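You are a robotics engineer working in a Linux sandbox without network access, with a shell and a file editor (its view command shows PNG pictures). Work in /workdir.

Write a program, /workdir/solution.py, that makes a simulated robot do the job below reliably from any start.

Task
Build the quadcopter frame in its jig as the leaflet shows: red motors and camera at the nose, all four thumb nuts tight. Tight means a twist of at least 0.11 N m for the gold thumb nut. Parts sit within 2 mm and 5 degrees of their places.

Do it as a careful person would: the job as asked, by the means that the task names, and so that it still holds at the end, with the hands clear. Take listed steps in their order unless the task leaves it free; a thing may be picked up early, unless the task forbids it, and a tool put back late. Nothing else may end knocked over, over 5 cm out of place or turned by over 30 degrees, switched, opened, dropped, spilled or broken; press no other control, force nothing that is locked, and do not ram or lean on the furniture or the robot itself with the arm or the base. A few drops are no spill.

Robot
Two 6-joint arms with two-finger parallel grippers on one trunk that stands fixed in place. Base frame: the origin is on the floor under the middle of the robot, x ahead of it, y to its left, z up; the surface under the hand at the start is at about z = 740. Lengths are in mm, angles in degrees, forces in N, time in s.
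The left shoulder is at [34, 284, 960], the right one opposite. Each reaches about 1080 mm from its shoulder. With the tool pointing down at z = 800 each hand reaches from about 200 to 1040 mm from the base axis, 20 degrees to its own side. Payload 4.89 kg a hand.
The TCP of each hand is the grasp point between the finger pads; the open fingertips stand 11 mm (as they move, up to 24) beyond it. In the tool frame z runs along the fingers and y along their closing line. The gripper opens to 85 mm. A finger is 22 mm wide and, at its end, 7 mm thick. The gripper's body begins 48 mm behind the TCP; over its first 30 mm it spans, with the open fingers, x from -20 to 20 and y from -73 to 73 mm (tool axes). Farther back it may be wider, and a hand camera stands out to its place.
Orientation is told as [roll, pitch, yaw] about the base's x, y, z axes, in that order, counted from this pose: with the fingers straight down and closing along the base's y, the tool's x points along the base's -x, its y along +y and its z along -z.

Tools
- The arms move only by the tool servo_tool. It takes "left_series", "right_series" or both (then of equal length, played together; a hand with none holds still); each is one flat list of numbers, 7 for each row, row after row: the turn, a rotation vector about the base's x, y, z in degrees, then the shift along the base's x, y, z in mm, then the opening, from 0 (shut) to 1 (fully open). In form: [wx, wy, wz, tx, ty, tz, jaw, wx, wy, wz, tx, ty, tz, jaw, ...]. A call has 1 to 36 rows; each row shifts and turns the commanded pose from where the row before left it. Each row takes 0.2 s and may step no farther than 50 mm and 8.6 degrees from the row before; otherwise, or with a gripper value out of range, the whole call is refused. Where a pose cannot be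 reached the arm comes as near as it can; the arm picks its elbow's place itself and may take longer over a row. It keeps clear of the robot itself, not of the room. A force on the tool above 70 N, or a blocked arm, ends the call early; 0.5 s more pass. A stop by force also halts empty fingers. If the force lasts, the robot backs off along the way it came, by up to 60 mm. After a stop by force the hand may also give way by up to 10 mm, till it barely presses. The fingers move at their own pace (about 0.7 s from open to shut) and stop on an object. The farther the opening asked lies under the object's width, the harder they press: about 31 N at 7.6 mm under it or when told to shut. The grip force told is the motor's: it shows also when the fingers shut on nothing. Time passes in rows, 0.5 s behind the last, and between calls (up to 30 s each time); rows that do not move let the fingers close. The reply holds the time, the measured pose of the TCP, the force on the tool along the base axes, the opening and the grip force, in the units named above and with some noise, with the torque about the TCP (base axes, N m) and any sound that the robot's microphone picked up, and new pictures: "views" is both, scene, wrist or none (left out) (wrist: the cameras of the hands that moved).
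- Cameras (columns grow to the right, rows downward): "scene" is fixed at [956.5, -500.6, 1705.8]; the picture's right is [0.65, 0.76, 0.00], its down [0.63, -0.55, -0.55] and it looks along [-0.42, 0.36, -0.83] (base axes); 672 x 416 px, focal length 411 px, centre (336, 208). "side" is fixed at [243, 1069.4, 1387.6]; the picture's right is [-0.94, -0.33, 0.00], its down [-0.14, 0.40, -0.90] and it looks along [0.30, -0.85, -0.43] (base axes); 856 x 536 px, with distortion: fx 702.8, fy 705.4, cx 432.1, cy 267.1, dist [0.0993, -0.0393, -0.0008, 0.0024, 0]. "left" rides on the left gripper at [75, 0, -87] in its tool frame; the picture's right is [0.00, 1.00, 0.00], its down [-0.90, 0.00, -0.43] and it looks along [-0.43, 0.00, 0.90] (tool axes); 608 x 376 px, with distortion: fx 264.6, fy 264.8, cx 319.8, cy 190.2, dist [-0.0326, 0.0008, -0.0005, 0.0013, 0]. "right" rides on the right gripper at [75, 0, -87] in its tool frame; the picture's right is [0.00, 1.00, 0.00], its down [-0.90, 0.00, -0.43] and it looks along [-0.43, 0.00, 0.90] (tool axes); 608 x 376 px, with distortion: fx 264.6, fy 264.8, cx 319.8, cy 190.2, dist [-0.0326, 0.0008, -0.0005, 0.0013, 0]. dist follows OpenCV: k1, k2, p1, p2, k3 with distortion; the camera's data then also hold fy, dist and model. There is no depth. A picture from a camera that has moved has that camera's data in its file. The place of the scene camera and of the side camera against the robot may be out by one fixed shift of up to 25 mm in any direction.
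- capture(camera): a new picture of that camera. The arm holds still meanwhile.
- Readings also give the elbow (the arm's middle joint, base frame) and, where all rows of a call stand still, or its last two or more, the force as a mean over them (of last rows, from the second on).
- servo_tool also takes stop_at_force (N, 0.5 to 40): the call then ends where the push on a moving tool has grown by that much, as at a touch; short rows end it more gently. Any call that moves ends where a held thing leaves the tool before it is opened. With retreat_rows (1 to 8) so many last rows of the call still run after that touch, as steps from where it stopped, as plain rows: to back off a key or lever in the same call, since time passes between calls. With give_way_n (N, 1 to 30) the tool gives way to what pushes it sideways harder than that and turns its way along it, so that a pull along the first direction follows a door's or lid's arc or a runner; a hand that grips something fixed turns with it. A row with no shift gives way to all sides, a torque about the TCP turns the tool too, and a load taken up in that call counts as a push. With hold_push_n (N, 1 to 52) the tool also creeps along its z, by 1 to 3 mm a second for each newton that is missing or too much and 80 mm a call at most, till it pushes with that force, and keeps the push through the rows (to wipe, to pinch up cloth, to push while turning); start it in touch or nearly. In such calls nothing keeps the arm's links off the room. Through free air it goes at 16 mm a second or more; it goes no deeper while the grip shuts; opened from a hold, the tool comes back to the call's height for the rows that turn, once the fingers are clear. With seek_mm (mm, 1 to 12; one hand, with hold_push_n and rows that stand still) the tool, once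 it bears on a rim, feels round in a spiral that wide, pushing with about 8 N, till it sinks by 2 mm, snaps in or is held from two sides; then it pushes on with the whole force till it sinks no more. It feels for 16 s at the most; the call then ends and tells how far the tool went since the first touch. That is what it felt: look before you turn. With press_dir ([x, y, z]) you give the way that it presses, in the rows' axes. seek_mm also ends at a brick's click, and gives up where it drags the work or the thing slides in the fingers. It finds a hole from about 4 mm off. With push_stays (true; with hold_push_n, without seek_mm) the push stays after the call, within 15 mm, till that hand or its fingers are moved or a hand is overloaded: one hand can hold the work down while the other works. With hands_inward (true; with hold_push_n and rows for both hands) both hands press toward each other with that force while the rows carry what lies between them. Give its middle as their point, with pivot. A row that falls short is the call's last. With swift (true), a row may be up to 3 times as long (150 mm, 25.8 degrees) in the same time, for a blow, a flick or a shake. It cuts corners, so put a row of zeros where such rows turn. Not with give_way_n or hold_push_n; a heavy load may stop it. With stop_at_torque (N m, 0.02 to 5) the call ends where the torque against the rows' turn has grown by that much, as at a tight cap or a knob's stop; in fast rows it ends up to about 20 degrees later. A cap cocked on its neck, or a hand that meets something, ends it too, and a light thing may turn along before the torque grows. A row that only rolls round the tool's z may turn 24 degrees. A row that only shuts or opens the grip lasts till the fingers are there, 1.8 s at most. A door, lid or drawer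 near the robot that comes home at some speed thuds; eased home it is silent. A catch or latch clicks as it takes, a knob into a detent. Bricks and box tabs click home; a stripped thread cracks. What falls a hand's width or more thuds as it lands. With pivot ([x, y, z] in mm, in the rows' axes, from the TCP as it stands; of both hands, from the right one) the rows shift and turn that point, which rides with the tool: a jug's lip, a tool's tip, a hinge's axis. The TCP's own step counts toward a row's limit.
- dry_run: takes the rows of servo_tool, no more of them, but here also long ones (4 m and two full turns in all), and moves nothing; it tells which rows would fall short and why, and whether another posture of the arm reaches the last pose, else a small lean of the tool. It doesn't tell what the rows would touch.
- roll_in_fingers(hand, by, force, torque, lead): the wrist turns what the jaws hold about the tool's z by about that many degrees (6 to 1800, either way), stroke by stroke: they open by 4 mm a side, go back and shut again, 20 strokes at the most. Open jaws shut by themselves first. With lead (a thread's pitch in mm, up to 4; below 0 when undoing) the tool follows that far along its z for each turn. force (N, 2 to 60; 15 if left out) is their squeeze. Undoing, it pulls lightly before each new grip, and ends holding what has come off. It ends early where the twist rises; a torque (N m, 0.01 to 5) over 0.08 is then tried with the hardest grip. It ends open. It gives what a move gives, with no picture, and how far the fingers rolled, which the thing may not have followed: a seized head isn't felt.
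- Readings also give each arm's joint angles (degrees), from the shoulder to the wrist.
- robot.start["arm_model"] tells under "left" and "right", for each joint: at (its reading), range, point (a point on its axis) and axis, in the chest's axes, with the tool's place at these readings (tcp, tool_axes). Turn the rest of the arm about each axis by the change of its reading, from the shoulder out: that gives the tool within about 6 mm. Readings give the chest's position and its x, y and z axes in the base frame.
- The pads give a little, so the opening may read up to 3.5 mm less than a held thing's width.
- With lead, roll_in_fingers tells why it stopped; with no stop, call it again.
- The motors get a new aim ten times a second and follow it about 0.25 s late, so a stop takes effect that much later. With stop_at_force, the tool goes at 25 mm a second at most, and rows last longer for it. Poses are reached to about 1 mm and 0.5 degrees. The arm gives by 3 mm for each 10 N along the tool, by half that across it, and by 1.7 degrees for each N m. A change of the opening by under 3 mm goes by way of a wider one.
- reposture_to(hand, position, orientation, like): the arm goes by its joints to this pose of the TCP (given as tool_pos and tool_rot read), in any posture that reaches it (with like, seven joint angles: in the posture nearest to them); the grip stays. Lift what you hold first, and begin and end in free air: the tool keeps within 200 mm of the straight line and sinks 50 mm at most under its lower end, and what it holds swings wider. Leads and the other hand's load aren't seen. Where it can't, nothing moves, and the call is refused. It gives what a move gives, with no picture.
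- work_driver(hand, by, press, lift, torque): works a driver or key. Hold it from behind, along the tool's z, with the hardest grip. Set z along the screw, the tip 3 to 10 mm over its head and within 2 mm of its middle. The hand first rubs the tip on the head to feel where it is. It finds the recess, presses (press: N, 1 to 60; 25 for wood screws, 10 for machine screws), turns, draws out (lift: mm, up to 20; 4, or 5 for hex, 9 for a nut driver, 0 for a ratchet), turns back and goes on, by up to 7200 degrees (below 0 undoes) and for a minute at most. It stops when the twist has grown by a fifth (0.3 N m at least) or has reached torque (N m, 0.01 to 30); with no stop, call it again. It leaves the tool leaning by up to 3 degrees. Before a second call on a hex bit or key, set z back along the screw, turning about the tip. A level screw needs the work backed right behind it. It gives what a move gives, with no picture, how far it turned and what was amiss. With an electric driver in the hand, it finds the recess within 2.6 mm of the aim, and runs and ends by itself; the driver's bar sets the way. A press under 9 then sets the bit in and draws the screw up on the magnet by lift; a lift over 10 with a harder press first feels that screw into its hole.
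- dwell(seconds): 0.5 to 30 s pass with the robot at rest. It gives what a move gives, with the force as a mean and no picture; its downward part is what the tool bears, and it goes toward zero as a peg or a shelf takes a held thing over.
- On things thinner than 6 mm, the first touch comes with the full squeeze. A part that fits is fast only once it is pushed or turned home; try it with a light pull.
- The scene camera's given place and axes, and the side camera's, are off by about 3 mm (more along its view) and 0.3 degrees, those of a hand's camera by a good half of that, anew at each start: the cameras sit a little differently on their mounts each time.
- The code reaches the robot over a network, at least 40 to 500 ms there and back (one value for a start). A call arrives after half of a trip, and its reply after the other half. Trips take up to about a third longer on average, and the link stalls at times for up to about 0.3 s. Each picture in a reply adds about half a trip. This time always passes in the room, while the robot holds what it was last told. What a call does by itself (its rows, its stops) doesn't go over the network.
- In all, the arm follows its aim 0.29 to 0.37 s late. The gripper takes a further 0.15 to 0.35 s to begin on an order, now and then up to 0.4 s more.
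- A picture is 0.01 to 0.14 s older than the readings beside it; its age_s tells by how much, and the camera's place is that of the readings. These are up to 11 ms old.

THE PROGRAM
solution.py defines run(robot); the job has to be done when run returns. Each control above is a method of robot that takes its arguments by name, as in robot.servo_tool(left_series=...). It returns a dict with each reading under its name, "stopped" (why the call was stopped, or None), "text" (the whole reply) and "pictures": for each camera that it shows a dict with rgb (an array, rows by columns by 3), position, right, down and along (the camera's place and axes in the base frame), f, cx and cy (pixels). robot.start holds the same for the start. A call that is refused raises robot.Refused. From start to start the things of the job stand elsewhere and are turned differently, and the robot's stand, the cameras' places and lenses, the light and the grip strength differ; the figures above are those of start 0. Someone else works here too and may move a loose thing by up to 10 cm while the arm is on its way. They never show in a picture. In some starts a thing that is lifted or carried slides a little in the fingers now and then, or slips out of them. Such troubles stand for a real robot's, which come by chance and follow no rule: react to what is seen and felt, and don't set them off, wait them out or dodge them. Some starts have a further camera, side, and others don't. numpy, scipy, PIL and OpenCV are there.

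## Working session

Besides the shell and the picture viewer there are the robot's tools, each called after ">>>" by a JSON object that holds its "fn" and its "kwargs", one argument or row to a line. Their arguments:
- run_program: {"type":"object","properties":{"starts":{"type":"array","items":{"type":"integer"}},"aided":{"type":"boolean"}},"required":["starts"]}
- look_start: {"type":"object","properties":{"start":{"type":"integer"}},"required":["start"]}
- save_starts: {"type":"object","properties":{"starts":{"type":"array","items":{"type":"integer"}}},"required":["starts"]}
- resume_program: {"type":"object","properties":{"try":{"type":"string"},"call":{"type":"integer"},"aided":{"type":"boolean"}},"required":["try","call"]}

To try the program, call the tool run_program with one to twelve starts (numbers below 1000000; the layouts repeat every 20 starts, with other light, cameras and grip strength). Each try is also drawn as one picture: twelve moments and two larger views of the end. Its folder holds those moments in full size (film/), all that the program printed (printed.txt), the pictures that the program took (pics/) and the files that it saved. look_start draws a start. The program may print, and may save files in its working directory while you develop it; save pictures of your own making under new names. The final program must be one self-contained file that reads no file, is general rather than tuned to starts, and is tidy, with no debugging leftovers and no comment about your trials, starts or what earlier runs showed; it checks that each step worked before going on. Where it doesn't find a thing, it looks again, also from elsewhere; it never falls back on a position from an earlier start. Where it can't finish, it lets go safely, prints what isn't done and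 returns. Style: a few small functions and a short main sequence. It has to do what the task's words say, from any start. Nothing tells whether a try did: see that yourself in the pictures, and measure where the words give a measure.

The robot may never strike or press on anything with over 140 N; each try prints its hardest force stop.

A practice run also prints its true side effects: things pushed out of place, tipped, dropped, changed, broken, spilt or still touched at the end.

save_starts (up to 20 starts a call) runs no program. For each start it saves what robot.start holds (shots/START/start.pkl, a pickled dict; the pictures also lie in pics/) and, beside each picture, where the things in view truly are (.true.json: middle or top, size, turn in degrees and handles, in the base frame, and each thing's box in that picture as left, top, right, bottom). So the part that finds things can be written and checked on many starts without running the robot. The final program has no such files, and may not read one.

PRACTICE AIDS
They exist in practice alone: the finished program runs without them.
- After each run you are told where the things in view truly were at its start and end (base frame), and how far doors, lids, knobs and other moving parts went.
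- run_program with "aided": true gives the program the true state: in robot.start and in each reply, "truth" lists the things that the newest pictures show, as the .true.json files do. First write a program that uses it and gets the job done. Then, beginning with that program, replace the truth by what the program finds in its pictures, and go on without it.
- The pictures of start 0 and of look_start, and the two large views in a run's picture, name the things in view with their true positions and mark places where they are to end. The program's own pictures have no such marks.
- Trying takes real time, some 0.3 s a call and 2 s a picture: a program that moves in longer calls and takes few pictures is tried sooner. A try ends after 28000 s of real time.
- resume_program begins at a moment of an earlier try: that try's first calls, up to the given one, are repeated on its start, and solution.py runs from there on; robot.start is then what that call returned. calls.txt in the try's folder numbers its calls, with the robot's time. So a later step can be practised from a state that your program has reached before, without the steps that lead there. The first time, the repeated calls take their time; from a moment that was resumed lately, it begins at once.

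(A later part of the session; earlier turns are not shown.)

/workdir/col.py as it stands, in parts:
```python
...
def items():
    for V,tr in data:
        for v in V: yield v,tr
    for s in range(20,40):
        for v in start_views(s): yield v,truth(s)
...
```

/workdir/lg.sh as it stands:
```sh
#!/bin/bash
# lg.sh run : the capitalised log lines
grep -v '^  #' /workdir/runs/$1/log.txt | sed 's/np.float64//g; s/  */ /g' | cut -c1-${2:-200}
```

```bash
cd /workdir && cat src/e_bench.py src/f_work.py src/z_debug.py
```

```text
# ---------------------------------------------------------------- the bench

CARRY_HEIGHT = TABLE + 108
SURVEY_HEIGHT = TABLE + 320
SURVEY_SPOTS = [(-130, 300), (10, 340), (140, 300)]
FURTHER_SPOTS = [(70, 150), (-60, 60), (-170, 150), (-80, 470), (190, 430)]
CALIBRATION_POSES = [flat(z=110, yaw=yaw) @ pose((25 + 1.3 * lean, aside, 0), (0, lean, 0))
                     for yaw, lean, aside in ((-125, 0, -70), (-75, -20, -70), (-25, 0, 70),
                                              (25, 0, -70), (75, -20, 70), (125, 0, 70))]


def hidden_by(view, points, spot):
    """Whether the spot is pictured within the outline of these points."""
    outline = cv2.convexHull(view.pixels(points).astype(np.float32))
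    return cv2.pointPolygonTest(outline, tuple(view.pixels(spot)), False) > 0


class Bench:
    """What is known of the jig, the leaflet and the parts, and the hands' ways among them."""

    def __init__(self, robot):
        self.hands = {1: Hand(robot, "left"), -1: Hand(robot, "right")}
        self.jig = self.leaflet = None
        self.loose, self.fitted = [], []

    def before_leaflet(self, where):
        """The pose drawn toward the robot till the hand can turn and pass the leaflet."""
        if self.leaflet is None or where[2, 3] > SURVEY_HEIGHT - 10:
            return where
        excess = max((inv(self.leaflet) @ where)[0, 3] + 75, 0)
        return pose(-excess * self.leaflet[:3, 0]) @ where

    def travel(self, hand, goal):
        """Moves a hand up, across and down to the goal."""
        z = max(hand.aim[2, 3], goal[2, 3], CARRY_HEIGHT)
        start, end = at_height(hand.aim, z), at_height(goal, z)
        hand.go(start, self.before_leaflet(start), self.before_leaflet(end), end, goal,
                step=20 if hand.load else 40)

    def park(self, hand):
        goal = flat(400, 470 * hand.side, SURVEY_HEIGHT)
        if apart(hand.aim, goal) > 10:
            self.travel(hand, goal)

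    def hand_on(self, side):
        """The hand of that side, with the other one out of its way."""
        self.park(self.hands[-side])
        return self.hands[side]

    def side_of(self, where):
        return 1 if where[1, 3] > self.jig[1, 3] else -1

    def look_from(self, hand, where):
        hand.jaw = FULL_OPENING
        self.travel(hand, where)
        return hand.look()

    def find_jig(self, hand):
        area = (250, -550), (1100, 550)
        for x, y in ((520, 0), (680, 100), (420, -100), (600, -200)):
            view = self.look_from(hand, flat(x, y, SURVEY_HEIGHT))
            for _ in range(3):
                board = largest_patch(view, WOOD, TABLE + 10, *area)
                if cv2.contourArea(board) < 8000:
                    break
                x, y = cv2.minAreaRect(board)[0]
                view = self.look_from(hand, flat(x - 20, y, SURVEY_HEIGHT))
                jig = jig_in(view, largest_patch(view, WOOD, TABLE + 10, *area))
                if jig is not None:
                    return jig
        raise Trouble("the jig was not found")

    def find_leaflet(self, hand):
        for x, y in ((60, 0), (100, 100), (100, -100), (0, 0)):
            spot = (*(self.jig[:2, 3] + (x, y)), SURVEY_HEIGHT)
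            leaflet = leaflet_in(self.look_from(hand, pose(spot, (0, -20, 0))), self.jig)
            if leaflet is not None:
                return leaflet
        raise Trouble("the leaflet, which the hands must avoid, was not found")

    def feel_height(self, hand):
        """The table's height, from a light touch on the jig's board."""
        hand.jaw = 20
        touch = self.jig @ flat(0, 95 * hand.side, 10 + tip_depth(20))
        self.travel(hand, flat(z=22) @ touch)
        if hand.creep(flat(z=-14) @ touch, 1, 4):
            raise Trouble("the jig's board was not felt")
        return hand.pose[2, 3] - tip_depth(hand.opening) - 10

    def calibrate(self, hand):
        """Finds the camera's true pose on the hand, and the jig's exact pose."""
        self.travel(hand, self.jig @ CALIBRATION_POSES[0])
        hand.set_jaw(FULL_OPENING)
        views = []
        for where in CALIBRATION_POSES:
            hand.go(self.jig @ where)
            views.append(hand.look())

        def place(values):
            hand.eye = hand.told_eye @ pose(values[:3], values[3:6])
            for view in views:
                view.eye = hand.eye
            return self.jig @ flat(values[6], values[7], 0, values[8])

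        spread = (5, 5, 5, 0.5, 0.5, 0.5, 9, 9, 5)
        hand.jig = place(fit_edges(views, JIG, place, spread, (12, 9, 6, 3, 2, 2)))
        log("CAL", fmt(hand.jig), fmt(inv(hand.told_eye) @ hand.eye), [round(view.support(JIG, hand.jig), 2) for view in views])
        if np.mean([view.support(JIG, hand.jig) for view in views]) < 0.7:
            raise Trouble(f"the {hand.name} camera could not be calibrated on the jig")
        self.jig = hand.jig

    def survey(self):
        for hand in self.hands.values():
            hand.go(at_height(hand.aim, max(hand.aim[2, 3], SURVEY_HEIGHT)))
        hand = self.hand_on(-1)
        self.jig = self.find_jig(hand)
        self.leaflet = self.find_leaflet(hand)
        self.jig = at_height(self.jig, self.feel_height(hand))
        for side in (-1, 1):
            self.calibrate(self.hand_on(side))
            for x, y in SURVEY_SPOTS:
                self.scan(self.jig[:2, 3] + (x, y * side))

    def scan(self, spot):
        """Looks down from above a spot, and notes the loose parts in view."""
        where = flat(*spot, SURVEY_HEIGHT)
        hand = self.hand_on(self.side_of(where))
        hand.go(at_height(hand.aim, SURVEY_HEIGHT), step=40)
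        view = self.look_from(hand, where)
        for kind in KINDS:
            for part in self.sightings(view, kind):
                self.note(part)

    def ground_at(self, point):
        """The height of the mat or of the jig's board."""
        on_board = np.abs(apply(inv(self.jig), point)[:2]).max() < 137
        return self.jig[2, 3] + 10 * on_board

    def sightings(self, view, kind):
        """The loose parts of a kind that a view shows. The deck may lie on its rest."""
        known = [LEAFLET.points(self.leaflet)] + [part.points() for part in self.fitted
                                                  if part.kind is kind or kind is THUMB_NUT]
        for spot in patches(view, kind.colour, kind.mark_radius, TABLE + kind.mark[2]):
            x, y = spot[:2] - self.jig[:2, 3]
            if not (-260 < x < 430 and abs(y) < 620) or any(hidden_by(view, k, spot) for k in known):
                continue
            fits = []
            for rest in (14, 0) if kind is TOP_DECK else (0,):
                mark = view.on_level(view.pixels(spot), self.ground_at(spot) + rest + kind.mark[2])
                fits.append(best_fit(view, kind, likely_poses(view, kind, mark)))
            part = max(fits, key=lambda fit: fit.support)
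            if part.support > 0.65 and view.shows(part.points()).mean() > 0.85:
                yield part

    def note(self, part):
        """Lists a part, unless a better sighting is listed in the same place."""
        def rank(one):
            return one.kind is not THUMB_NUT, one.support

        def covers(one, other):
            return norm((np.vstack([one.points(), one.mark()]) - other.mark())[:, :2], axis=1).min() < 11

        rivals = [other for other in self.loose if covers(other, part) or covers(part, other)]
        if all(rank(part) > rank(other) for other in rivals):
            self.loose = [other for other in self.loose if other not in rivals] + [part]

    def find(self, kind, side, last_seen):
        """A loose part of this kind, best from that side; looks around for one that went missing."""
        spots = [self.jig[:2, 3] + (x, y * half) for half in (side, -side)
                 for x, y in SURVEY_SPOTS + FURTHER_SPOTS]
        if last_seen is not None:
            self.scan(last_seen[:2] - (40, 0))
        while not (parts := [part for part in self.loose if part.kind is kind]):
            if not spots:
                raise Lost(f"no loose {kind.name} was found")
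            self.scan(spots.pop(0))
        return max(parts, key=lambda part: part.support + 0.2 * (self.side_of(part.where) == side))

    def obstacles(self):
        """Points on the jig, the leaflet and the listed parts."""
        return np.vstack([JIG.points(self.jig), LEAFLET.points(self.leaflet)]
                         + [part.points() for part in self.loose + self.fitted])


# ---------------------------------------------------------------- the work

STUD_TOP = 66.0
JAW_ROOM = 14.0
FLAT_SIDED = (RED_ARM, BLUE_ARM, FLIGHT_STACK, TOP_DECK)
HELD = (3, 1, 0.05, 0.05, 0.05, 2)
SLID = (5, 1, 5, 0.3, 8, 2)
PROBES = [(0, 0), (0, 0)] + [(radius * np.cos(angle), radius * np.sin(angle))
                             for radius in (1.3, 2.5) for angle in np.radians((0, 180, 60, 240, 120, 300))]


def seat_for(hand, kind, seat, held):
    """The hand's pose that puts a held part in its seat, with the wrist turned least."""
    poses = [hand.jig @ seat @ flat(yaw=turn) @ inv(held) for turn in kind.turns]
    return min(poses, key=lambda where: abs(hand.wrist(where)))


def choose_grip(bench, hand, part, seat):
    """The grip that keeps best clear of other things and within the wrist's range."""
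    obstacles = bench.obstacles()

    def merit(grip):
        wrists = [abs(hand.wrist(where))
                  for where in (part.where @ grip, seat_for(hand, part.kind, seat, inv(grip)))]
        room = clearance(part.where @ grip, part.kind.width + JAW_ROOM, obstacles)
        return (min(room, 8) + 0.3 * min(room, 25) - 0.02 * wrists[0] - 0.01 * wrists[1]
                - 4 * (wrists[0] > hand.wrist_limit) - 100 * (wrists[1] > hand.wrist_limit - 3))

    grip = max(part.kind.grips, key=merit)
    log("GRIP", part.kind.name, fmt(part.where), fmt(grip), "room", clearance(part.where @ grip, part.kind.width + JAW_ROOM, obstacles))
    return grip


def within_wrist(hand, where):
    wrist = hand.wrist(where)
    return where @ flat(yaw=np.clip(wrist, -hand.wrist_limit, hand.wrist_limit) - wrist)


def look_again(hand, part, within):
    """The part measured anew from close by."""
    shifts = (0, -8, 8, -16, 16, -24, 24) if part.kind.shape is ARM else (0, -4, 4)
    seen = best_fit(hand.look(), part.kind, [part.where @ flat(x) for x in shifts])
    log("SEEN", fmt(inv(part.where) @ seen.where), round(seen.support, 2))
    if seen.support < 0.55 or apart(seen.where, part.where) > within:
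        raise Trouble(f"the {part.kind.name} is not where it was seen")
    return seen


def pick(bench, hand, part, seat):
    kind, grip = part.kind, choose_grip(bench, hand, part, seat)
    hand.jaw = kind.width + JAW_ROOM
    bench.travel(hand, flat(z=55) @ within_wrist(hand, part.where @ grip))
    part = look_again(hand, part, 10)
    hand.go(flat(z=36) @ within_wrist(hand, part.where @ grip), step=6)
    hand.ease(flat(z=26) @ within_wrist(hand, part.where @ grip))
    if not hand.creep(flat(z=5) @ within_wrist(hand, part.where @ grip), 3, 5):
        raise Trouble(f"the fingers met something beside the {kind.name}")
    part = look_again(hand, part, 4)
    hand.creep(within_wrist(hand, part.where @ grip), 1, 4)
    hand.set_jaw(0)
    hand.load = Part(kind, inv(hand.pose) @ part.where)
    log("HELD0", fmt(hand.load.where @ grip))
    if kind in FLAT_SIDED:
        hand.load.where = flat(yaw=-yaw_of(hand.load.where @ grip)) @ hand.load.where
    hand.load.where[1, 3] = 0
    hand.go(flat(z=15) @ hand.aim, step=5)
    check_load(hand)


def check_load(hand):
    """Measures how the part lies in the fingers."""
    kind, held = hand.load.kind, hand.load.where
    if abs(hand.opening - kind.width) > 4:
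        hand.load = None
        raise Trouble(f"the {kind.name} is not in the fingers")
    view = hand.look()
    firm = best_fit(view, kind, [view.hand @ held], (3, 3, 0.02, 0.02, 0.02, 0.05 if kind in FLAT_SIDED else 2))
    free = best_fit(view, kind, [view.hand @ held], (5, 5, 5, 5, 5, 5))
    log("HELD", fmt(inv(view.hand) @ firm.where @ inv(held)), round(firm.support, 2), "free", fmt(inv(view.hand) @ free.where @ inv(held)), round(free.support, 2))
    if firm.support < 0.5:
        raise Trouble(f"the {kind.name} has slid in the fingers")
    hand.load = Part(kind, inv(view.hand) @ firm.where)


def push_for(kind):
    """The most force for a held part. An arm is held far from its hole and would tip."""
    return 3.5 if kind.shape is ARM else 8


def enter(hand, above):
    """Feels the held part onto the studs' tips; `above` is the hand's pose as it reaches them."""
    depth = 1.1 if hand.load.kind is THUMB_NUT else 3
    for probe in PROBES:
        aim = flat(*probe) @ above
        hand.ease(flat(z=2) @ aim)
        hand.creep(flat(z=-4.5) @ aim, 0.6, push_for(hand.load.kind))
        log("ENTER", np.array(probe), (hand.pose - above)[:3, 3], hand.force)
        if hand.pose[2, 3] < above[2, 3] - depth:
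            return
        hand.go(at_height(hand.aim, above[2, 3] + 3), step=2)
    raise Trouble(f"the {hand.load.kind.name} did not go onto the studs")


def slide_home(hand, goal):
    """Slides the held part down the studs, giving way where it rubs."""
    for _ in range(6):
        if hand.aim[2, 3] > goal[2, 3] + 9:
            hand.creep(flat(z=8) @ goal, 2, push_for(hand.load.kind))
        if hand.aim[2, 3] < goal[2, 3] + 9:
            hand.creep(flat(z=-2) @ goal, 0.8, push_for(hand.load.kind))
        log("HOME", (hand.pose - goal)[:3, 3], hand.force)
        if hand.pose[2, 3] < goal[2, 3] + 1.3:
            return
        goal = flat(*np.clip(0.25 * hand.force[:2], -0.8, 0.8)) @ goal
        hand.go(at_height(goal, hand.pose[2, 3] + 1.5), step=1)
    raise Trouble(f"the {hand.load.kind.name} did not slide down to its seat")


def let_go(hand):
    hand.set_jaw(max(hand.jaw, min(hand.opening + 10, FULL_OPENING)))
    hand.load = None
    hand.go(flat(z=12) @ hand.aim, step=4)
    hand.go(flat(z=45) @ hand.aim)


def tighten(hand):
    for by in (1800, 1800, 1800):
        reply = hand.robot.roll_in_fingers(hand=hand.name, by=by, lead=0.7, torque=0.14)
        hand.read(reply)
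        hand.aim, hand.jaw = hand.pose, hand.opening
        log("ROLL", [line for line in reply["text"].splitlines() if not line.startswith(("left_", "right_", "chest"))])
        hand.look()
        if reply["fingers rolled"] < by - 10:
            break


def install(bench, hand, seat):
    kind, rise = hand.load.kind, flat(z=STUD_TOP - seat[2, 3])
    bench.travel(hand, flat(z=12) @ rise @ seat_for(hand, kind, seat, hand.load.where))
    check_load(hand)
    goal = seat_for(hand, kind, seat, hand.load.where)
    enter(hand, rise @ goal)
    if kind is THUMB_NUT:
        tighten(hand)
    else:
        slide_home(hand, flat(*(hand.aim - goal)[:2, 3]) @ goal)
    let_go(hand)
    view = hand.look()
    part = best_fit(view, kind, [hand.jig @ seat])
    free = best_fit(view, kind, [hand.jig @ seat], (5,) * 6)
    log("PLACED", kind.name, fmt(inv(hand.jig @ seat) @ part.where), round(part.support, 2), "free", fmt(inv(hand.jig @ seat) @ free.where), round(free.support, 2))
    bench.fitted.append(Part(kind, hand.jig @ seat))


def fit_part(bench, kind, seat):
    last_seen = None
    for _ in range(4):
        part = bench.find(kind, bench.side_of(bench.jig @ seat), last_seen)
        bench.loose.remove(part)
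        hand = bench.hand_on(bench.side_of(part.where @ kind.grips[0]))
        try:
            pick(bench, hand, part, seat)
            install(bench, hand, seat)
            return
        except Trouble as trouble:
            print(f"Trying again: {trouble}.")
            log("TROUBLE", trouble)
            hand.look()
            if hand.load and hand.opening > 5:
                raise
            last_seen = hand.pose[:3, 3]
            let_go(hand)
    raise Trouble(f"the {kind.name} could not be fitted")


STEPS = [(RED_ARM, flat(-38, 20, 23, 130)), (BLUE_ARM, flat(38, 20, 23, 50)),
         (RED_ARM, flat(-38, -20, 23, -130)), (BLUE_ARM, flat(38, -20, 23, -50)),
         (FLIGHT_STACK, flat(0, 0, 29)),
         (CAMERA, flat(-38, 0, 31, 180)), (TAIL, flat(38, 0, 31)),
         (TOP_DECK, flat(0, 0, 57)),
         *[(THUMB_NUT, flat(x, y, 59)) for x, y in ((38, -20), (-38, -20), (38, 20), (-38, 20))]]


def run(robot):
    bench = Bench(robot)
    bench.survey()
    log("LOOSE", len(bench.loose), [f"{part.kind.name[:4]} {part.support:.2f}" for part in bench.loose])
    for kind, seat in STEPS:
        fit_part(bench, kind, seat)
    for hand in bench.hands.values():
        bench.park(hand)


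import pickle as _pk, time as _tm, traceback as _tb
np.set_printoptions(precision=2,suppress=True,linewidth=200)
_LOG=[]; _VIEWS=[]; _N=[0]
def fmt(T): return np.r_[T[:3,3],Rotation.from_matrix(T[:3,:3]).as_euler('xyz',degrees=True)]
def log(*a): _LOG.append(' '.join(str(x) for x in a))
class _Spy:
    def __init__(s,r): s._r=r; s.start=r.start; s.Refused=r.Refused; s.truth=r.start.get('truth')
    def __getattr__(s,k):
        f=getattr(s._r,k)
        def g(**kw):
            r=f(**kw); _N[0]+=1
            if r.get('truth'): s.truth=r['truth']
            if k!='capture':
                h='left' if ('left_series' in kw or kw.get('hand')=='left') else 'right'
                ser=kw.get(h+'_series'); o={a:b for a,b in kw.items() if 'series' not in a}
                known=('stopped','text','t','pictures','truth','chest position','chest axes')
                ex={a:b for a,b in r.items() if a not in known and not a.startswith(('left_','right_','left joints','right joints'))}
                d=np.array(ser).reshape(-1,7) if ser else None
                log(f"  #{_N[0]} {r['t']} {h[0]} {k[:5]}",'' if d is None else f"n{len(d)} d{d[:,3:6].sum(0)} j{d[-1,6]*85:.0f}",o or '','->',r[h+'_tool_pos'],r[h+'_tool_rot'],'F',r[h+'_ft_force'],'M',r[h+'_wrist_torque'],'w',r[h+'_width'],r[h+'_grasp_force'],(r['stopped'] or '')[:90],{a:b for a,b in ex.items() if not a.startswith('stopped')} or '')
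            return r
        return g
_look=Hand.look
def _spy_look(s,*a,**k):
    v=_look(s,*a,**k); v.index=len(_VIEWS)
    _VIEWS.append(dict(call=_N[0],name=s.name,cast=s.cast,hand=v.hand,eye=v.eye,opening=v.opening,f=v.focal[0],fy=v.focal[1],cx=v.centre[0],cy=v.centre[1],dist=v.dist,png=cv2.imencode('.png',v.rgb)[1],truth=s.robot.truth))
    log(f'  #{_N[0]} view {v.index}'); return v
Hand.look=_spy_look
_run=run
def run(robot):
    t=_tm.process_time()
    try: _run(_Spy(robot))
    except Exception: log(_tb.format_exc()); print(_tb.format_exc()[-900:])
    finally:
        log('cpu',_tm.process_time()-t)
        open('log.txt','w').write('\n'.join(_LOG)+'\n'); _pk.dump(_VIEWS,open('views.pkl','wb'))
```

```bash
cd /workdir && grep -n "roll" runs/011_start0/log.txt | cut -c1-420; grep -n "roll" runs/011_start0/calls.txt | cut -c1-400; ./lg.sh 011_start0 | tail -32; ls runs
```

```text
355:  #273 612.7 r roll_  {'hand': 'right', 'by': 1800, 'lead': 0.7, 'torque': 0.14} -> [615.7, -79.2, 830.2] [0.9, -0.5, -135.1] F [0.1, -0.8, 0.1] M [-0.01, 0.01, -0.02] w 22.3 0.1  {'fingers rolled': 1050.0, 'strokes': 7}
356:ROLL ['t: 612.7', 'fingers rolled: 1050.0', 'strokes: 7']
389:  #298 720.4 r roll_  {'hand': 'right', 'by': 1800, 'lead': 0.7, 'torque': 0.14} -> [540.6, -80.1, 830.6] [-0.5, -0.9, -125.1] F [0.4, -0.3, -0.2] M [0.02, 0.06, 0.01] w 22.6 0.0  {'fingers rolled': 1040.0, 'strokes': 7}
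390:ROLL ['t: 720.4', 'fingers rolled: 1040.0', 'strokes: 7']
423:  #323 831.9 l roll_  {'hand': 'left', 'by': 1800, 'lead': 0.7, 'torque': 0.14} -> [615.3, -40.4, 831.9] [0.2, -0.4, 179.6] F [0.9, -1.2, -0.7] M [0.0, 0.01, 0.0] w 22.8 0.1  {'fingers rolled': 1050.0, 'strokes': 7}
424:ROLL ['t: 831.9', 'fingers rolled: 1050.0', 'strokes: 7']
456:  #347 940.9 l roll_  {'hand': 'left', 'by': 1800, 'lead': 0.7, 'torque': 0.14} -> [539.9, -40.8, 830.1] [-0.2, 0.5, -179.4] F [1.5, -0.9, -0.3] M [0.02, -0.01, 0.02] w 22.3 0.1  {'fingers rolled': 1050.0, 'strokes': 7}
457:ROLL ['t: 940.9', 'fingers rolled: 1050.0', 'strokes: 7']
273:273 612.7 s roll_in_fingers
298:298 720.4 s roll_in_fingers
323:323 831.9 s roll_in_fingers
347:347 940.9 s roll_in_fingers
HELD [-0.18 0.07 0. 0. 0. -0. ] 0.83 free [ 1.51 -0.05 -1.26 0.46 2.06 0. ] 0.93
ENTER [0 0] [ 0.01 0.38 -2.3 ] [ 1.6 -1.9 4. ]
ROLL ['t: 612.7', 'fingers rolled: 1050.0', 'strokes: 7']
PLACED thumb nut [-1.67 -0.6 0. 0. -0. 0. ] 0.95 free [-1.26 -0.26 0.75 0.45 -1.29 -0.01] 0.93
GRIP thumb nut [ 666.18 -454.19 739.95 -0. -0. -0. ] [ 0. 0. 27.84 0. 0. -15. ] room 101.12492204561471
SEEN [-0.18 0.18 -0. -0. -0. -0. ] 1.0
SEEN [ 0.11 -0.19 -0. -0. -0. -0. ] 0.95
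HELD0 [-0.45 0.18 -0.71 0.1 -0.1 -0.2 ]
HELD [ 0.15 0.2 0. 0. 0. -0. ] 0.78 free [ 2.51 -0.24 -2.11 1.19 2.4 0.03] 0.94
HELD [-0.09 0.01 -0. 0. 0. 0. ] 0.83 free [ 1.8 -0.19 -1.21 0.52 2.89 0.02] 0.92
ENTER [0 0] [ 0.68 -0.42 -2. ] [-0.8 0.6 0.9]
ROLL ['t: 720.4', 'fingers rolled: 1040.0', 'strokes: 7']
PLACED thumb nut [-0.33 -1.43 0. 0. -0. 0. ] 0.91 free [-0.07 -1.04 0.95 0.39 0.05 0. ] 0.91
GRIP thumb nut [651.64 216.57 739.95 0. -0. -0. ] [ 0. 0. 27.84 0. 0. 0. ] room 75.5267227155033
SEEN [ 0.13 0.36 -0. 0. -0. -0. ] 1.0
SEEN [ 0.27 -0.5 -0. 0. -0. 0. ] 1.0
HELD0 [ 0.13 1.62 -0.51 0.1 -0. 0.3 ]
HELD [ 0.09 0.04 -0. -0. 0. 0. ] 0.9 free [ 1.69 0.26 -1.71 -0.7 1.32 -0.01] 0.92
HELD [-0.14 0.05 -0. 0. 0. -0. ] 0.87 free [ 1.62 -0.14 -1.32 0.57 2.25 0.02] 0.89
ENTER [0 0] [-0.27 -0.23 -2.1 ] [-0.5 0.8 7. ]
ROLL ['t: 831.9', 'fingers rolled: 1050.0', 'strokes: 7']
PLACED thumb nut [-1.96 -0.21 0. -0. -0. 0. ] 1.0 free [-0.68 -0.32 2.5 -0.66 -0.87 0.01] 1.0
GRIP thumb nut [831.9 315.54 739.95 0. -0. 0. ] [ 0. 0. 27.84 0. 0. 0. ] room 156.1436691568559
SEEN [ 0.78 -0.18 -0. -0. -0. 0. ] 1.0
SEEN [ 0.08 -0.1 -0. -0. -0. 0. ] 0.95
HELD0 [ 0.75 -0.54 0.29 -0.2 -0.1 -0.1 ]
HELD [ 0.01 -0.08 -0. -0. 0. -0. ] 0.9 free [ 1.08 0.11 -1.2 -0.54 0.66 -0.01] 0.9
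HELD [-0.09 0.1 -0. 0. -0. -0. ] 0.95 free [ 1.11 -0.04 -0.82 0.4 1.6 0. ] 0.95
ENTER [0 0] [-0.13 -0.68 -2.3 ] [ 1.6 -0.8 4.4]
ROLL ['t: 940.9', 'fingers rolled: 1050.0', 'strokes: 7']
PLACED thumb nut [-1.93 -0.78 0. 0. -0. -0. ] 0.98 free [-1.94 -0.5 -0.02 1.65 0.04 0. ] 0.97
cpu 20.225230535999998
002_start0
003_start0
004_start0
005_start0
007_start0
007_start1
007_start2
007_start3
008_start10
008_start11
008_start12
008_start13
008_start17
008_start19
008_start4
008_start5
008_start6
008_start7
008_start8
008_start9
009_start0
010_start0
011_start0
```

```bash
cd /workdir && cat > solution.py <<'E'
def run(robot):
    for i in range(4):
        r=robot.roll_in_fingers(hand="right",by=1800,lead=0.7,torque=0.14)
        print({k:v for k,v in r.items() if k not in('text','pictures','truth') and not k.startswith(('left','chest'))})
        print(r['text'][-500:])
        if r['stopped']: break
    robot.capture(camera="right")
E
```

```text
(no output)
```

>>> {"fn": "resume_program", "kwargs": {
  "try": "011_start0",
  "call": 273,
  "aided": true
}}

```text
start 0: the program ran to its end; ended at 710 s after 3 calls; force stops 0; side effects: none; picture: runs/012_start0/film.png
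truly, at the start (base frame, mm): red motor arm middle [569.0, 144.0, 760.0], turned -2.0 degrees; red motor arm middle [532.0, -301.0, 760.0], turned 0.0 degrees; blue motor arm middle [613.0, -240.0, 760.0], turned 6.0 degrees; blue motor arm middle [507.0, 217.0, 760.0], turned -3.0 degrees; flight stack plate middle [612.0, 338.0, 751.0], turned 62.0 degrees; green camera mount middle [800.0, 232.0, 753.0], turned -68.0 degrees; orange tail mount middle [589.0, -558.0, 753.0], turned -50.0 degrees; top deck middle [489.0, -404.0, 756.0], turned -128.0 degrees; gold thumb nut middle [833.0, 315.0, 746.0], turned -117.0 degrees; gold thumb nut middle [652.0, 217.0, 746.0], turned -56.0 degrees; gold thumb nut middle [666.0, -454.0, 746.0], turned 130.0 degrees; gold thumb nut middle [657.0, -547.0, 746.0], turned 166.0 degrees; plate rest middle [489.0, -404.0, 747.0], turned -128.0 degrees; bottom plate middle [578.0, -60.0, 783.0], turned -90.0 degrees
truly, at the end (base frame, mm): red motor arm middle [500.0, 8.0, 783.0], turned 130.0 degrees; red motor arm middle [500.0, -127.0, 783.0], turned -130.0 degrees; blue motor arm middle [655.0, -127.0, 783.0], turned -50.0 degrees; blue motor arm middle [656.0, 7.0, 783.0], turned 50.0 degrees; flight stack plate middle [578.0, -60.0, 780.0], turned 90.0 degrees; green camera mount middle [529.0, -59.0, 784.0], turned -91.0 degrees; orange tail mount middle [628.0, -60.0, 784.0], turned -90.0 degrees; top deck middle [578.0, -59.0, 799.0], turned -90.0 degrees; gold thumb nut middle [833.0, 315.0, 746.0], turned -117.0 degrees; gold thumb nut middle [652.0, 217.0, 746.0], turned -56.0 degrees; gold thumb nut middle [666.0, -454.0, 746.0], turned 130.0 degrees; gold thumb nut middle [616.0, -80.0, 806.0], turned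 -160.0 degrees; bottom plate middle [578.0, -60.0, 783.0], turned -90.0 degrees; leaflet middle [918.0, -128.0, 873.0], turned -102.0 degrees; plate rest middle [489.0, -404.0, 747.0], turned -128.0 degrees
{'stopped': None, 't': 675.3, 'right_tool_pos': [616.1, -79.5, 830.4], 'right_tool_rot': [0.4, -0.6, -135.0], 'right_ft_force': [-0.2, -1.2, 0.2], 'right_mean force': [-0.12, -0.05, 0.24], 'right_wrist_torque': [0.01, 0.0, -0.01], 'right_width': 22.5, 'right_grasp_force': 0.0, 'right_joint angles': [19.9, 33.2, 0.0, 95.1, 127.9, 90.7, 154.9], 'right_elbow': [275.1, -334.9, 1318.1], 'fingers rolled': 900.0, 'strokes': 6}
30.8]
left_elbow: [-85.2, 325.3, 1347.7]
right_tool_pos: [616.1, -79.5, 830.4]
right_tool_rot: [0.4, -0.6, -135.0]
right_ft_force: [-0.2, -1.2, 0.2]
right_mean force: [-0.12, -0.05, 0.24]
right_wrist_torque: [0.01, 0.0, -0.01]
right_width: 22.5
right_grasp_force: 0.0
right_joint angles: [19.9, 33.2, 0.0, 95.1, 127.9, 90.7, 154.9]
right_elbow: [275.1, -334.9, 1318.1]
chest position: [0.0, -0.1, 959.9]
chest axes: [[1.0, 0.0, 0.0], [0.0, 1.0, 0.0], [0.0, 0.0, 1.0]]
fingers rolled: 900.0
strokes: 6
{'stopped': 'the twist at the wrist rose to the torque asked for', 't': 709.8, 'right_tool_pos': [616.0, -80.0, 830.5], 'right_tool_rot': [-0.9, -0.2, -10.8], 'right_ft_force': [-1.1, 0.8, 0.5], 'right_mean force': [0.0, -0.04, -0.06], 'right_wrist_torque': [0.01, 0.01, -0.03], 'right_width': 22.5, 'right_grasp_force': 0.0, 'right_joint angles': [19.9, 33.1, 0.0, 95.2, 128.1, 90.9, 30.7], 'right_elbow': [275.1, -334.9, 1318.1], 'fingers rolled': 205.0, 'strokes': 4}
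16.0, -80.0, 830.5]
right_tool_rot: [-0.9, -0.2, -10.8]
right_ft_force: [-1.1, 0.8, 0.5]
right_mean force: [0.0, -0.04, -0.06]
right_wrist_torque: [0.01, 0.01, -0.03]
right_width: 22.5
right_grasp_force: 0.0
right_joint angles: [19.9, 33.1, 0.0, 95.2, 128.1, 90.9, 30.7]
right_elbow: [275.1, -334.9, 1318.1]
chest position: [0.0, -0.1, 959.9]
chest axes: [[1.0, 0.0, 0.0], [0.0, 1.0, 0.0], [0.0, 0.0, 1.0]]
fingers rolled: 205.0
strokes: 4
stopped: the twist at the wrist rose to the torque asked for
```

```bash
cd /workdir && tail -5 runs/012_start0/calls.txt; cat > solution.py <<'E'
import numpy as np
def run(robot):
    def show(r,tag=''):
        print(tag,r['t'],r['right_tool_pos'],r['right_tool_rot'],r.get('right_mean force'),r['right_wrist_torque'],r['right_width'],r['right_grasp_force'],r['stopped'],{k:v for k,v in r.items() if k not in('text','pictures','truth','t','stopped') and not k.startswith(('left','chest','right'))})
    for i in range(4):
        r=robot.roll_in_fingers(hand="right",by=1800,lead=0.7,torque=0.14); show(r)
        if r['stopped']: break
    show(robot.servo_tool(right_series=[0,0,0,0,0,0,0]),'shut')
    for i in range(14):
        show(robot.servo_tool(right_series=[0,0,-1,0,0,0,0]*2+[0,0,0,0,0,0,0]*3),'turn')
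    show(robot.servo_tool(right_series=[0,0,0,0,0,0,0.3]),'open')
    for tq in (0.2,0.3,0.45):
        r=robot.roll_in_fingers(hand="right",by=360,lead=0.7,torque=tq); show(r,tq)
    robot.capture(camera="right")
E
```

```text
272 548.5 s servo_tool
273 612.7 s roll_in_fingers
274 675.3 s roll_in_fingers
275 709.8 s roll_in_fingers
276 709.9 s capture
```

>>> {"fn": "resume_program", "kwargs": {
  "try": "011_start0",
  "call": 273,
  "aided": true
}}

```text
start 0: the program ran to its end; ended at 861 s after 22 calls; force stops 0; side effects: none; picture: runs/013_start0/film.png
truly, at the start (base frame, mm): red motor arm middle [569.0, 144.0, 760.0], turned -2.0 degrees; red motor arm middle [532.0, -301.0, 760.0], turned 0.0 degrees; blue motor arm middle [613.0, -240.0, 760.0], turned 6.0 degrees; blue motor arm middle [507.0, 217.0, 760.0], turned -3.0 degrees; flight stack plate middle [612.0, 338.0, 751.0], turned 62.0 degrees; green camera mount middle [800.0, 232.0, 753.0], turned -68.0 degrees; orange tail mount middle [589.0, -558.0, 753.0], turned -50.0 degrees; top deck middle [489.0, -404.0, 756.0], turned -128.0 degrees; gold thumb nut middle [833.0, 315.0, 746.0], turned -117.0 degrees; gold thumb nut middle [652.0, 217.0, 746.0], turned -56.0 degrees; gold thumb nut middle [666.0, -454.0, 746.0], turned 130.0 degrees; gold thumb nut middle [657.0, -547.0, 746.0], turned 166.0 degrees; plate rest middle [489.0, -404.0, 747.0], turned -128.0 degrees; bottom plate middle [578.0, -60.0, 783.0], turned -90.0 degrees
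truly, at the end (base frame, mm): red motor arm middle [501.0, 8.0, 783.0], turned 130.0 degrees; red motor arm middle [499.0, -125.0, 783.0], turned -132.0 degrees; blue motor arm middle [654.0, -129.0, 783.0], turned -51.0 degrees; blue motor arm middle [658.0, 5.0, 783.0], turned 48.0 degrees; flight stack plate middle [578.0, -60.0, 780.0], turned 88.0 degrees; green camera mount middle [530.0, -58.0, 784.0], turned -92.0 degrees; orange tail mount middle [628.0, -61.0, 784.0], turned -92.0 degrees; top deck middle [578.0, -60.0, 799.0], turned -92.0 degrees; gold thumb nut middle [833.0, 315.0, 746.0], turned -117.0 degrees; gold thumb nut middle [652.0, 217.0, 746.0], turned -56.0 degrees; gold thumb nut middle [666.0, -454.0, 746.0], turned 130.0 degrees; gold thumb nut middle [615.0, -81.0, 806.0], turned 177.0 degrees; bottom plate middle [578.0, -60.0, 783.0], turned -92.0 degrees; leaflet middle [918.0, -128.0, 873.0], turned -102.0 degrees; plate rest middle [489.0, -404.0, 747.0], turned -128.0 degrees
 [-0.12, -0.05, 0.24] [0.01, 0.0, -0.01] 22.5 0.0 None {'fingers rolled': 900.0, 'strokes': 6}
 709.8 [616.0, -80.0, 830.5] [-0.9, -0.2, -10.8] [0.0, -0.04, -0.06] [0.01, 0.01, -0.03] 22.5 0.0 the twist at the wrist rose to the torque asked for {'fingers rolled': 205.0, 'strokes': 4}
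shut 711.2 [616.0, -80.0, 830.5] [-0.9, -0.2, -10.7] [-0.03, -0.05, 0.1] [-0.01, 0.01, 0.02] 14.3 30.5 None {}
turn 713.0 [616.0, -80.1, 830.5] [-0.9, -0.2, -12.9] [-0.12, -0.12, 0.02] [0.01, -0.03, 0.03] 14.3 30.8 None {}
turn 714.8 [616.1, -80.1, 830.5] [-1.0, -0.2, -14.7] [-0.51, -1.06, 0.21] [-0.01, -0.03, 0.07] 14.3 30.8 None {}
turn 716.7 [616.0, -80.1, 830.5] [-0.9, -0.3, -16.8] [1.55, -2.48, 2.14] [0.0, 0.01, 0.01] 14.3 30.6 None {}
turn 718.5 [615.8, -80.0, 830.4] [-0.9, -0.5, -18.7] [1.3, -2.3, 1.87] [0.03, -0.02, 0.1] 14.3 31.0 None {}
turn 720.3 [615.8, -80.1, 830.4] [-0.9, -0.5, -20.5] [-0.37, -0.77, 2.25] [-0.03, -0.02, 0.05] 14.3 30.5 None {}
turn 722.1 [615.7, -80.3, 830.4] [-0.7, -0.2, -22.5] [0.61, -0.27, 0.18] [-0.02, 0.02, 0.05] 14.7 30.8 None {}
turn 723.9 [615.6, -80.5, 830.4] [-0.7, -0.2, -24.6] [0.02, -0.6, 0.18] [0.01, 0.01, 0.05] 14.7 30.9 None {}
turn 725.7 [615.9, -80.5, 830.4] [-0.8, -0.2, -26.7] [-1.29, -2.63, -0.14] [-0.02, -0.02, 0.04] 14.7 30.5 None {}
turn 727.5 [616.4, -80.5, 830.4] [-1.0, -0.1, -28.8] [-1.41, -2.53, 0.1] [0.01, 0.04, 0.11] 14.7 30.8 None {}
turn 729.4 [616.2, -80.7, 830.6] [-1.0, -0.1, -30.7] [-0.73, -1.3, -0.55] [-0.03, 0.01, 0.04] 14.7 31.1 None {}
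turn 731.2 [616.4, -80.4, 830.5] [-1.0, -0.2, -32.7] [-0.75, -2.64, -0.01] [-0.02, 0.02, 0.09] 14.7 31.0 None {}
turn 733.0 [616.1, -80.4, 830.5] [-1.0, -0.3, -34.7] [-0.12, -1.28, -0.06] [0.05, 0.01, 0.06] 14.7 30.5 None {}
turn 735.8 [615.6, -80.6, 830.5] [-1.0, -0.4, -36.7] [-0.45, -1.0, -0.06] [-0.01, -0.05, 0.06] 14.7 31.4 None {}
turn 737.6 [616.3, -80.2, 830.5] [-1.1, -0.3, -38.7] [-2.02, -2.78, -0.03] [0.0, 0.01, 0.07] 14.7 30.8 None {}
open 740.3 [617.0, -79.6, 830.5] [-1.1, -0.3, -38.7] [-0.63, -0.64, -0.61] [0.0, 0.04, -0.04] 25.7 0.1 None {}
0.2 797.3 [615.4, -81.1, 831.4] [-0.8, 0.2, -39.0] [0.21, -0.14, 0.0] [0.03, 0.0, -0.01] 22.6 0.0 None {'fingers rolled': 360.0, 'strokes': 8}
0.3 829.9 [615.4, -81.1, 831.6] [-0.7, 0.1, -38.8] [0.02, -0.01, 0.05] [0.0, 0.05, -0.02] 22.6 0.0 None {'fingers rolled': 360.0, 'strokes': 4}
0.45 860.4 [615.6, -81.1, 831.6] [-1.0, 0.2, -38.7] [-0.03, 0.05, 0.12] [-0.01, 0.01, 0.04] 22.6 0.1 None {'fingers rolled': 360.0, 'strokes': 4}
```

```bash
cd /workdir && cat > solution.py <<'E'
import numpy as np
def run(robot):
    def nut():
        r=robot.capture(camera="right")
        for t in r['truth']:
            if 'nut' in str(t.get('name')) and abs(t['middle'][0]-616)<5 and abs(t['middle'][1]+80)<5: return {k:v for k,v in t.items() if k not in('name','box','size')}
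        return r['truth']
    def show(r,tag=''):
        print(tag,r['t'],r['right_tool_pos'],r['right_tool_rot'][2],r['right_ft_force'],r['right_wrist_torque'][2],r['right_width'],(r['stopped'] or '')[:60],{k:v for k,v in r.items() if k not in('text','pictures','truth','t','stopped') and not k.startswith(('left','chest','right'))},nut())
    print([t for t in robot.capture(camera="right")['truth'] if 'nut' in str(t)][:1])
    show(robot.servo_tool(right_series=[0,0,0,0,0,-1,.27]*4),'down')
    for tq in (0.04,0.06,0.08,0.10,0.12,0.14,0.16,0.18,0.2,0.24):
        robot.servo_tool(right_series=[0,0,0,0,0,0,0])
        y0=robot.servo_tool(right_series=[0,0,0,0,0,0,0])['right_tool_rot'][2]
        if tq==0.04:
            robot.servo_tool(right_series=[0,0,0,0,0,0,.27])
            robot.servo_tool(right_series=[0,0,20,0,0,0,.27]*15)
            robot.servo_tool(right_series=[0,0,0,0,0,0,0])
            r=robot.servo_tool(right_series=[0,0,-4,0,0,0,0]*36,stop_at_torque=tq)
        else:
            r=robot.servo_tool(right_series=[0,0,-1,0,0,0,0]*36,stop_at_torque=tq)
        show(r,tq)
        robot.servo_tool(right_series=[0,0,0,0,0,0,.27])
E
```

```text
(no output)
```

>>> {"fn": "resume_program", "kwargs": {
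  "try": "012_start0",
  "call": 274,
  "aided": true
}}

```text
start 0: the program crashed; ended at 677 s after 3 calls; force stops 0; side effects: none; picture: runs/014_start0/film.png
truly, at the start (base frame, mm): red motor arm middle [569.0, 144.0, 760.0], turned -2.0 degrees; red motor arm middle [532.0, -301.0, 760.0], turned 0.0 degrees; blue motor arm middle [613.0, -240.0, 760.0], turned 6.0 degrees; blue motor arm middle [507.0, 217.0, 760.0], turned -3.0 degrees; flight stack plate middle [612.0, 338.0, 751.0], turned 62.0 degrees; green camera mount middle [800.0, 232.0, 753.0], turned -68.0 degrees; orange tail mount middle [589.0, -558.0, 753.0], turned -50.0 degrees; top deck middle [489.0, -404.0, 756.0], turned -128.0 degrees; gold thumb nut middle [833.0, 315.0, 746.0], turned -117.0 degrees; gold thumb nut middle [652.0, 217.0, 746.0], turned -56.0 degrees; gold thumb nut middle [666.0, -454.0, 746.0], turned 130.0 degrees; gold thumb nut middle [657.0, -547.0, 746.0], turned 166.0 degrees; plate rest middle [489.0, -404.0, 747.0], turned -128.0 degrees; bottom plate middle [578.0, -60.0, 783.0], turned -90.0 degrees
truly, at the end (base frame, mm): red motor arm middle [500.0, 8.0, 783.0], turned 130.0 degrees; red motor arm middle [500.0, -127.0, 783.0], turned -130.0 degrees; blue motor arm middle [656.0, -127.0, 783.0], turned -50.0 degrees; blue motor arm middle [656.0, 8.0, 783.0], turned 50.0 degrees; flight stack plate middle [578.0, -60.0, 780.0], turned 90.0 degrees; green camera mount middle [530.0, -59.0, 784.0], turned -90.0 degrees; orange tail mount middle [628.0, -60.0, 784.0], turned -90.0 degrees; top deck middle [578.0, -60.0, 800.0], turned -90.0 degrees; gold thumb nut middle [833.0, 315.0, 746.0], turned -117.0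 degrees; gold thumb nut middle [652.0, 217.0, 746.0], turned -56.0 degrees; gold thumb nut middle [666.0, -454.0, 746.0], turned 130.0 degrees; gold thumb nut middle [616.0, -80.0, 806.0], turned 61.0 degrees; bottom plate middle [578.0, -60.0, 783.0], turned -90.0 degrees; leaflet middle [918.0, -128.0, 873.0], turned -102.0 degrees; plate rest middle [489.0, -404.0, 747.0], turned -128.0 degrees
[{'name': 'gold thumb nut', 'centre': [833.0, 315.0, 746.0], 'size': [15.0, 15.0, 12.0], 'yaw': -117.0, 'tilt': 0, 'foot_top_z': [740.0, 752.0]}]
Traceback (most recent call last):
  File "solution.py", line 11, in run
    show(robot.servo_tool(right_series=[0,0,0,0,0,-1,.27]*4),'down')
    ~~~~^^^^^^^^^^^^^^^^^^^^^^^^^^^^^^^^^^^^^^^^^^^^^^^^^^^^^^^^^^^^
  File "solution.py", line 9, in show
    print(tag,r['t'],r['right_tool_pos'],r['right_tool_rot'][2],r['right_ft_force'],r['right_wrist_torque'][2],r['right_width'],(r['stopped'] or '')[:60],{k:v for k,v in r.items() if k not in('text','pictures','truth','t','stopped') and not k.startswith(('left','chest','right'))},nut())
                                                                                                                                                                                                                                                                                         ~~~^^
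  File "solution.py", line 6, in nut
    if 'nut' in str(t.get('name')) and abs(t['middle'][0]-616)<5 and abs(t['middle'][1]+80)<5: return {k:v for k,v in t.items() if k not in('name','box','size')}
                                           ~^^^^^^^^^^
KeyError: 'middle'
```

```bash
cd /workdir && sed -i "s/'middle'/'centre'/g" solution.py
```

```text
(no output)
```

>>> {"fn": "resume_program", "kwargs": {
  "try": "012_start0",
  "call": 274,
  "aided": true
}}

```text
start 0: the program ran to its end; ended at 806 s after 56 calls; force stops 0; side effects: none; picture: runs/015_start0/film.png
truly, at the start (base frame, mm): red motor arm middle [569.0, 144.0, 760.0], turned -2.0 degrees; red motor arm middle [532.0, -301.0, 760.0], turned 0.0 degrees; blue motor arm middle [613.0, -240.0, 760.0], turned 6.0 degrees; blue motor arm middle [507.0, 217.0, 760.0], turned -3.0 degrees; flight stack plate middle [612.0, 338.0, 751.0], turned 62.0 degrees; green camera mount middle [800.0, 232.0, 753.0], turned -68.0 degrees; orange tail mount middle [589.0, -558.0, 753.0], turned -50.0 degrees; top deck middle [489.0, -404.0, 756.0], turned -128.0 degrees; gold thumb nut middle [833.0, 315.0, 746.0], turned -117.0 degrees; gold thumb nut middle [652.0, 217.0, 746.0], turned -56.0 degrees; gold thumb nut middle [666.0, -454.0, 746.0], turned 130.0 degrees; gold thumb nut middle [657.0, -547.0, 746.0], turned 166.0 degrees; plate rest middle [489.0, -404.0, 747.0], turned -128.0 degrees; bottom plate middle [578.0, -60.0, 783.0], turned -90.0 degrees
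truly, at the end (base frame, mm): red motor arm middle [501.0, 8.0, 783.0], turned 130.0 degrees; red motor arm middle [500.0, -126.0, 784.0], turned -130.0 degrees; blue motor arm middle [654.0, -129.0, 783.0], turned -52.0 degrees; blue motor arm middle [659.0, 4.0, 783.0], turned 47.0 degrees; flight stack plate middle [578.0, -60.0, 780.0], turned 88.0 degrees; green camera mount middle [530.0, -58.0, 784.0], turned -92.0 degrees; orange tail mount middle [628.0, -61.0, 784.0], turned -91.0 degrees; top deck middle [578.0, -60.0, 799.0], turned -92.0 degrees; gold thumb nut middle [833.0, 315.0, 746.0], turned -117.0 degrees; gold thumb nut middle [652.0, 217.0, 746.0], turned -56.0 degrees; gold thumb nut middle [666.0, -454.0, 746.0], turned 130.0 degrees; gold thumb nut middle [615.0, -81.0, 806.0], turned 151.0 degrees; bottom plate middle [578.0, -60.0, 783.0], turned -92.0 degrees; leaflet middle [918.0, -128.0, 873.0], turned -102.0 degrees; plate rest middle [489.0, -404.0, 747.0], turned -128.0 degrees
[{'name': 'gold thumb nut', 'centre': [833.0, 315.0, 746.0], 'size': [15.0, 15.0, 12.0], 'yaw': -117.0, 'tilt': 0, 'foot_top_z': [740.0, 752.0]}]
down 677.1 [616.3, -79.7, 826.5] -135.0 [-1.0, -0.1, 1.1] -0.01 22.5  {} {'centre': [616.0, -80.0, 806.0], 'yaw': 61.0, 'tilt': 0, 'foot_top_z': [800.0, 812.0]}
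0.04 690.0 [616.1, -79.7, 825.4] 113.9 [1.4, -0.1, 0.2] 0.01 14.2 stopped in row 15 (right hand): the torque grew by the amoun {'stopped in row 15 (right hand)': 'the torque grew by the amount asked; the commanded pose is now the measured one'} {'centre': [616.0, -79.0, 806.0], 'yaw': 10.0, 'tilt': 0, 'foot_top_z': [800.0, 812.0]}
0.06 702.1 [615.6, -80.2, 825.5] 78.0 [0.1, 0.4, 0.6] 0.05 14.0  {} {'centre': [616.0, -80.0, 806.0], 'yaw': -26.0, 'tilt': 0, 'foot_top_z': [800.0, 812.0]}
0.08 714.1 [615.6, -80.2, 825.6] 42.4 [4.1, -1.2, 0.1] 0.04 14.6  {} {'centre': [616.0, -80.0, 806.0], 'yaw': -62.0, 'tilt': 0, 'foot_top_z': [800.0, 812.0]}
0.1 726.6 [615.8, -79.8, 825.8] 6.3 [0.2, 0.0, 0.1] 0.01 14.2  {} {'centre': [616.0, -80.0, 806.0], 'yaw': -98.0, 'tilt': 0, 'foot_top_z': [800.0, 812.0]}
0.12 739.2 [615.8, -80.3, 825.7] -29.5 [-2.3, -3.0, 4.2] 0.06 14.4  {} {'centre': [616.0, -80.0, 806.0], 'yaw': -134.0, 'tilt': 0, 'foot_top_z': [800.0, 812.0]}
0.14 754.9 [615.7, -80.1, 825.6] -65.4 [-2.2, -2.6, 0.3] 0.11 14.3  {} {'centre': [616.0, -80.0, 806.0], 'yaw': -166.0, 'tilt': 0, 'foot_top_z': [800.0, 812.0]}
0.16 768.0 [615.6, -80.2, 825.4] -101.5 [0.7, 0.1, 0.6] 0.12 14.9  {} {'centre': [615.0, -81.0, 806.0], 'yaw': 165.0, 'tilt': 0, 'foot_top_z': [800.0, 812.0]}
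0.18 782.2 [615.8, -80.6, 825.9] -137.6 [0.4, -0.4, -0.3] 0.09 14.4  {} {'centre': [615.0, -81.0, 806.0], 'yaw': 163.0, 'tilt': 0, 'foot_top_z': [800.0, 812.0]}
0.2 795.1 [616.7, -82.9, 825.9] -157.6 [-13.3, 33.3, 3.1] 0.0 14.6  {} {'centre': [615.0, -82.0, 807.0], 'yaw': 150.0, 'tilt': 1, 'foot_top_z': [801.0, 813.0]}
0.24 803.7 [616.4, -84.5, 827.8] -159.3 [-2.6, 7.8, 2.1] -0.04 15.2 stopped in row 16 (right hand): the held thing left the tool {'stopped in row 16 (right hand)': 'the held thing left the tool; the commanded pose is now the measured one'} {'centre': [615.0, -82.0, 808.0], 'yaw': 150.0, 'tilt': 1, 'foot_top_z': [801.0, 814.0]}
```

```bash
cd /workdir && cat > solution.py <<'E'
import numpy as np
def run(robot):
    def nut():
        r=robot.capture(camera="right")
        return [t['yaw'] for t in r['truth'] if ('nut' in t['name'] and abs(t['centre'][0]-616)<5 and abs(t['centre'][1]+80)<5) or t['name']=='bottom plate']
    def show(r,tag='',look=True):
        print(tag,r['t'],r['right_tool_pos'],r['right_tool_rot'][2],r['right_ft_force'],r['right_wrist_torque'][2],r['right_width'],(r['stopped'] or '')[:18],nut() if look else '')
    S=lambda rows,**k: robot.servo_tool(right_series=rows,**k)
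    show(S([0,0,0,0,0,-1,.27]*2),'down')
    for tq in (0.02,0.02,0.03):
        show(S([0,0,2,0,0,0,.27]*25,stop_at_torque=tq),f'air {tq}',False)
    for tq in (0.06,0.06,0.07,0.08,0.09,0.10,0.11,0.12,0.13,0.14,0.15,0.16,0.12,0.13,0.14,0.15):
        y=S([0,0,0,0,0,0,.27])['right_tool_rot'][2]
        if y<0: S([0,0,(160-y)/15,0,0,0,.27]*15)
        S([0,0,0,0,0,0,0])
        r=S([0,0,-(3 if tq<.07 else 1.5),0,0,0,0]*36,stop_at_torque=tq)
        show(r,tq)
    print([S([0,0,0,0,0,0,0])['right_wrist_torque'][2] for i in range(12)])
    S([0,0,0,0,0,0,.27])
    print([S([0,0,0,0,0,0,.27])['right_wrist_torque'][2] for i in range(12)])
E
```

```text
(no output)
```

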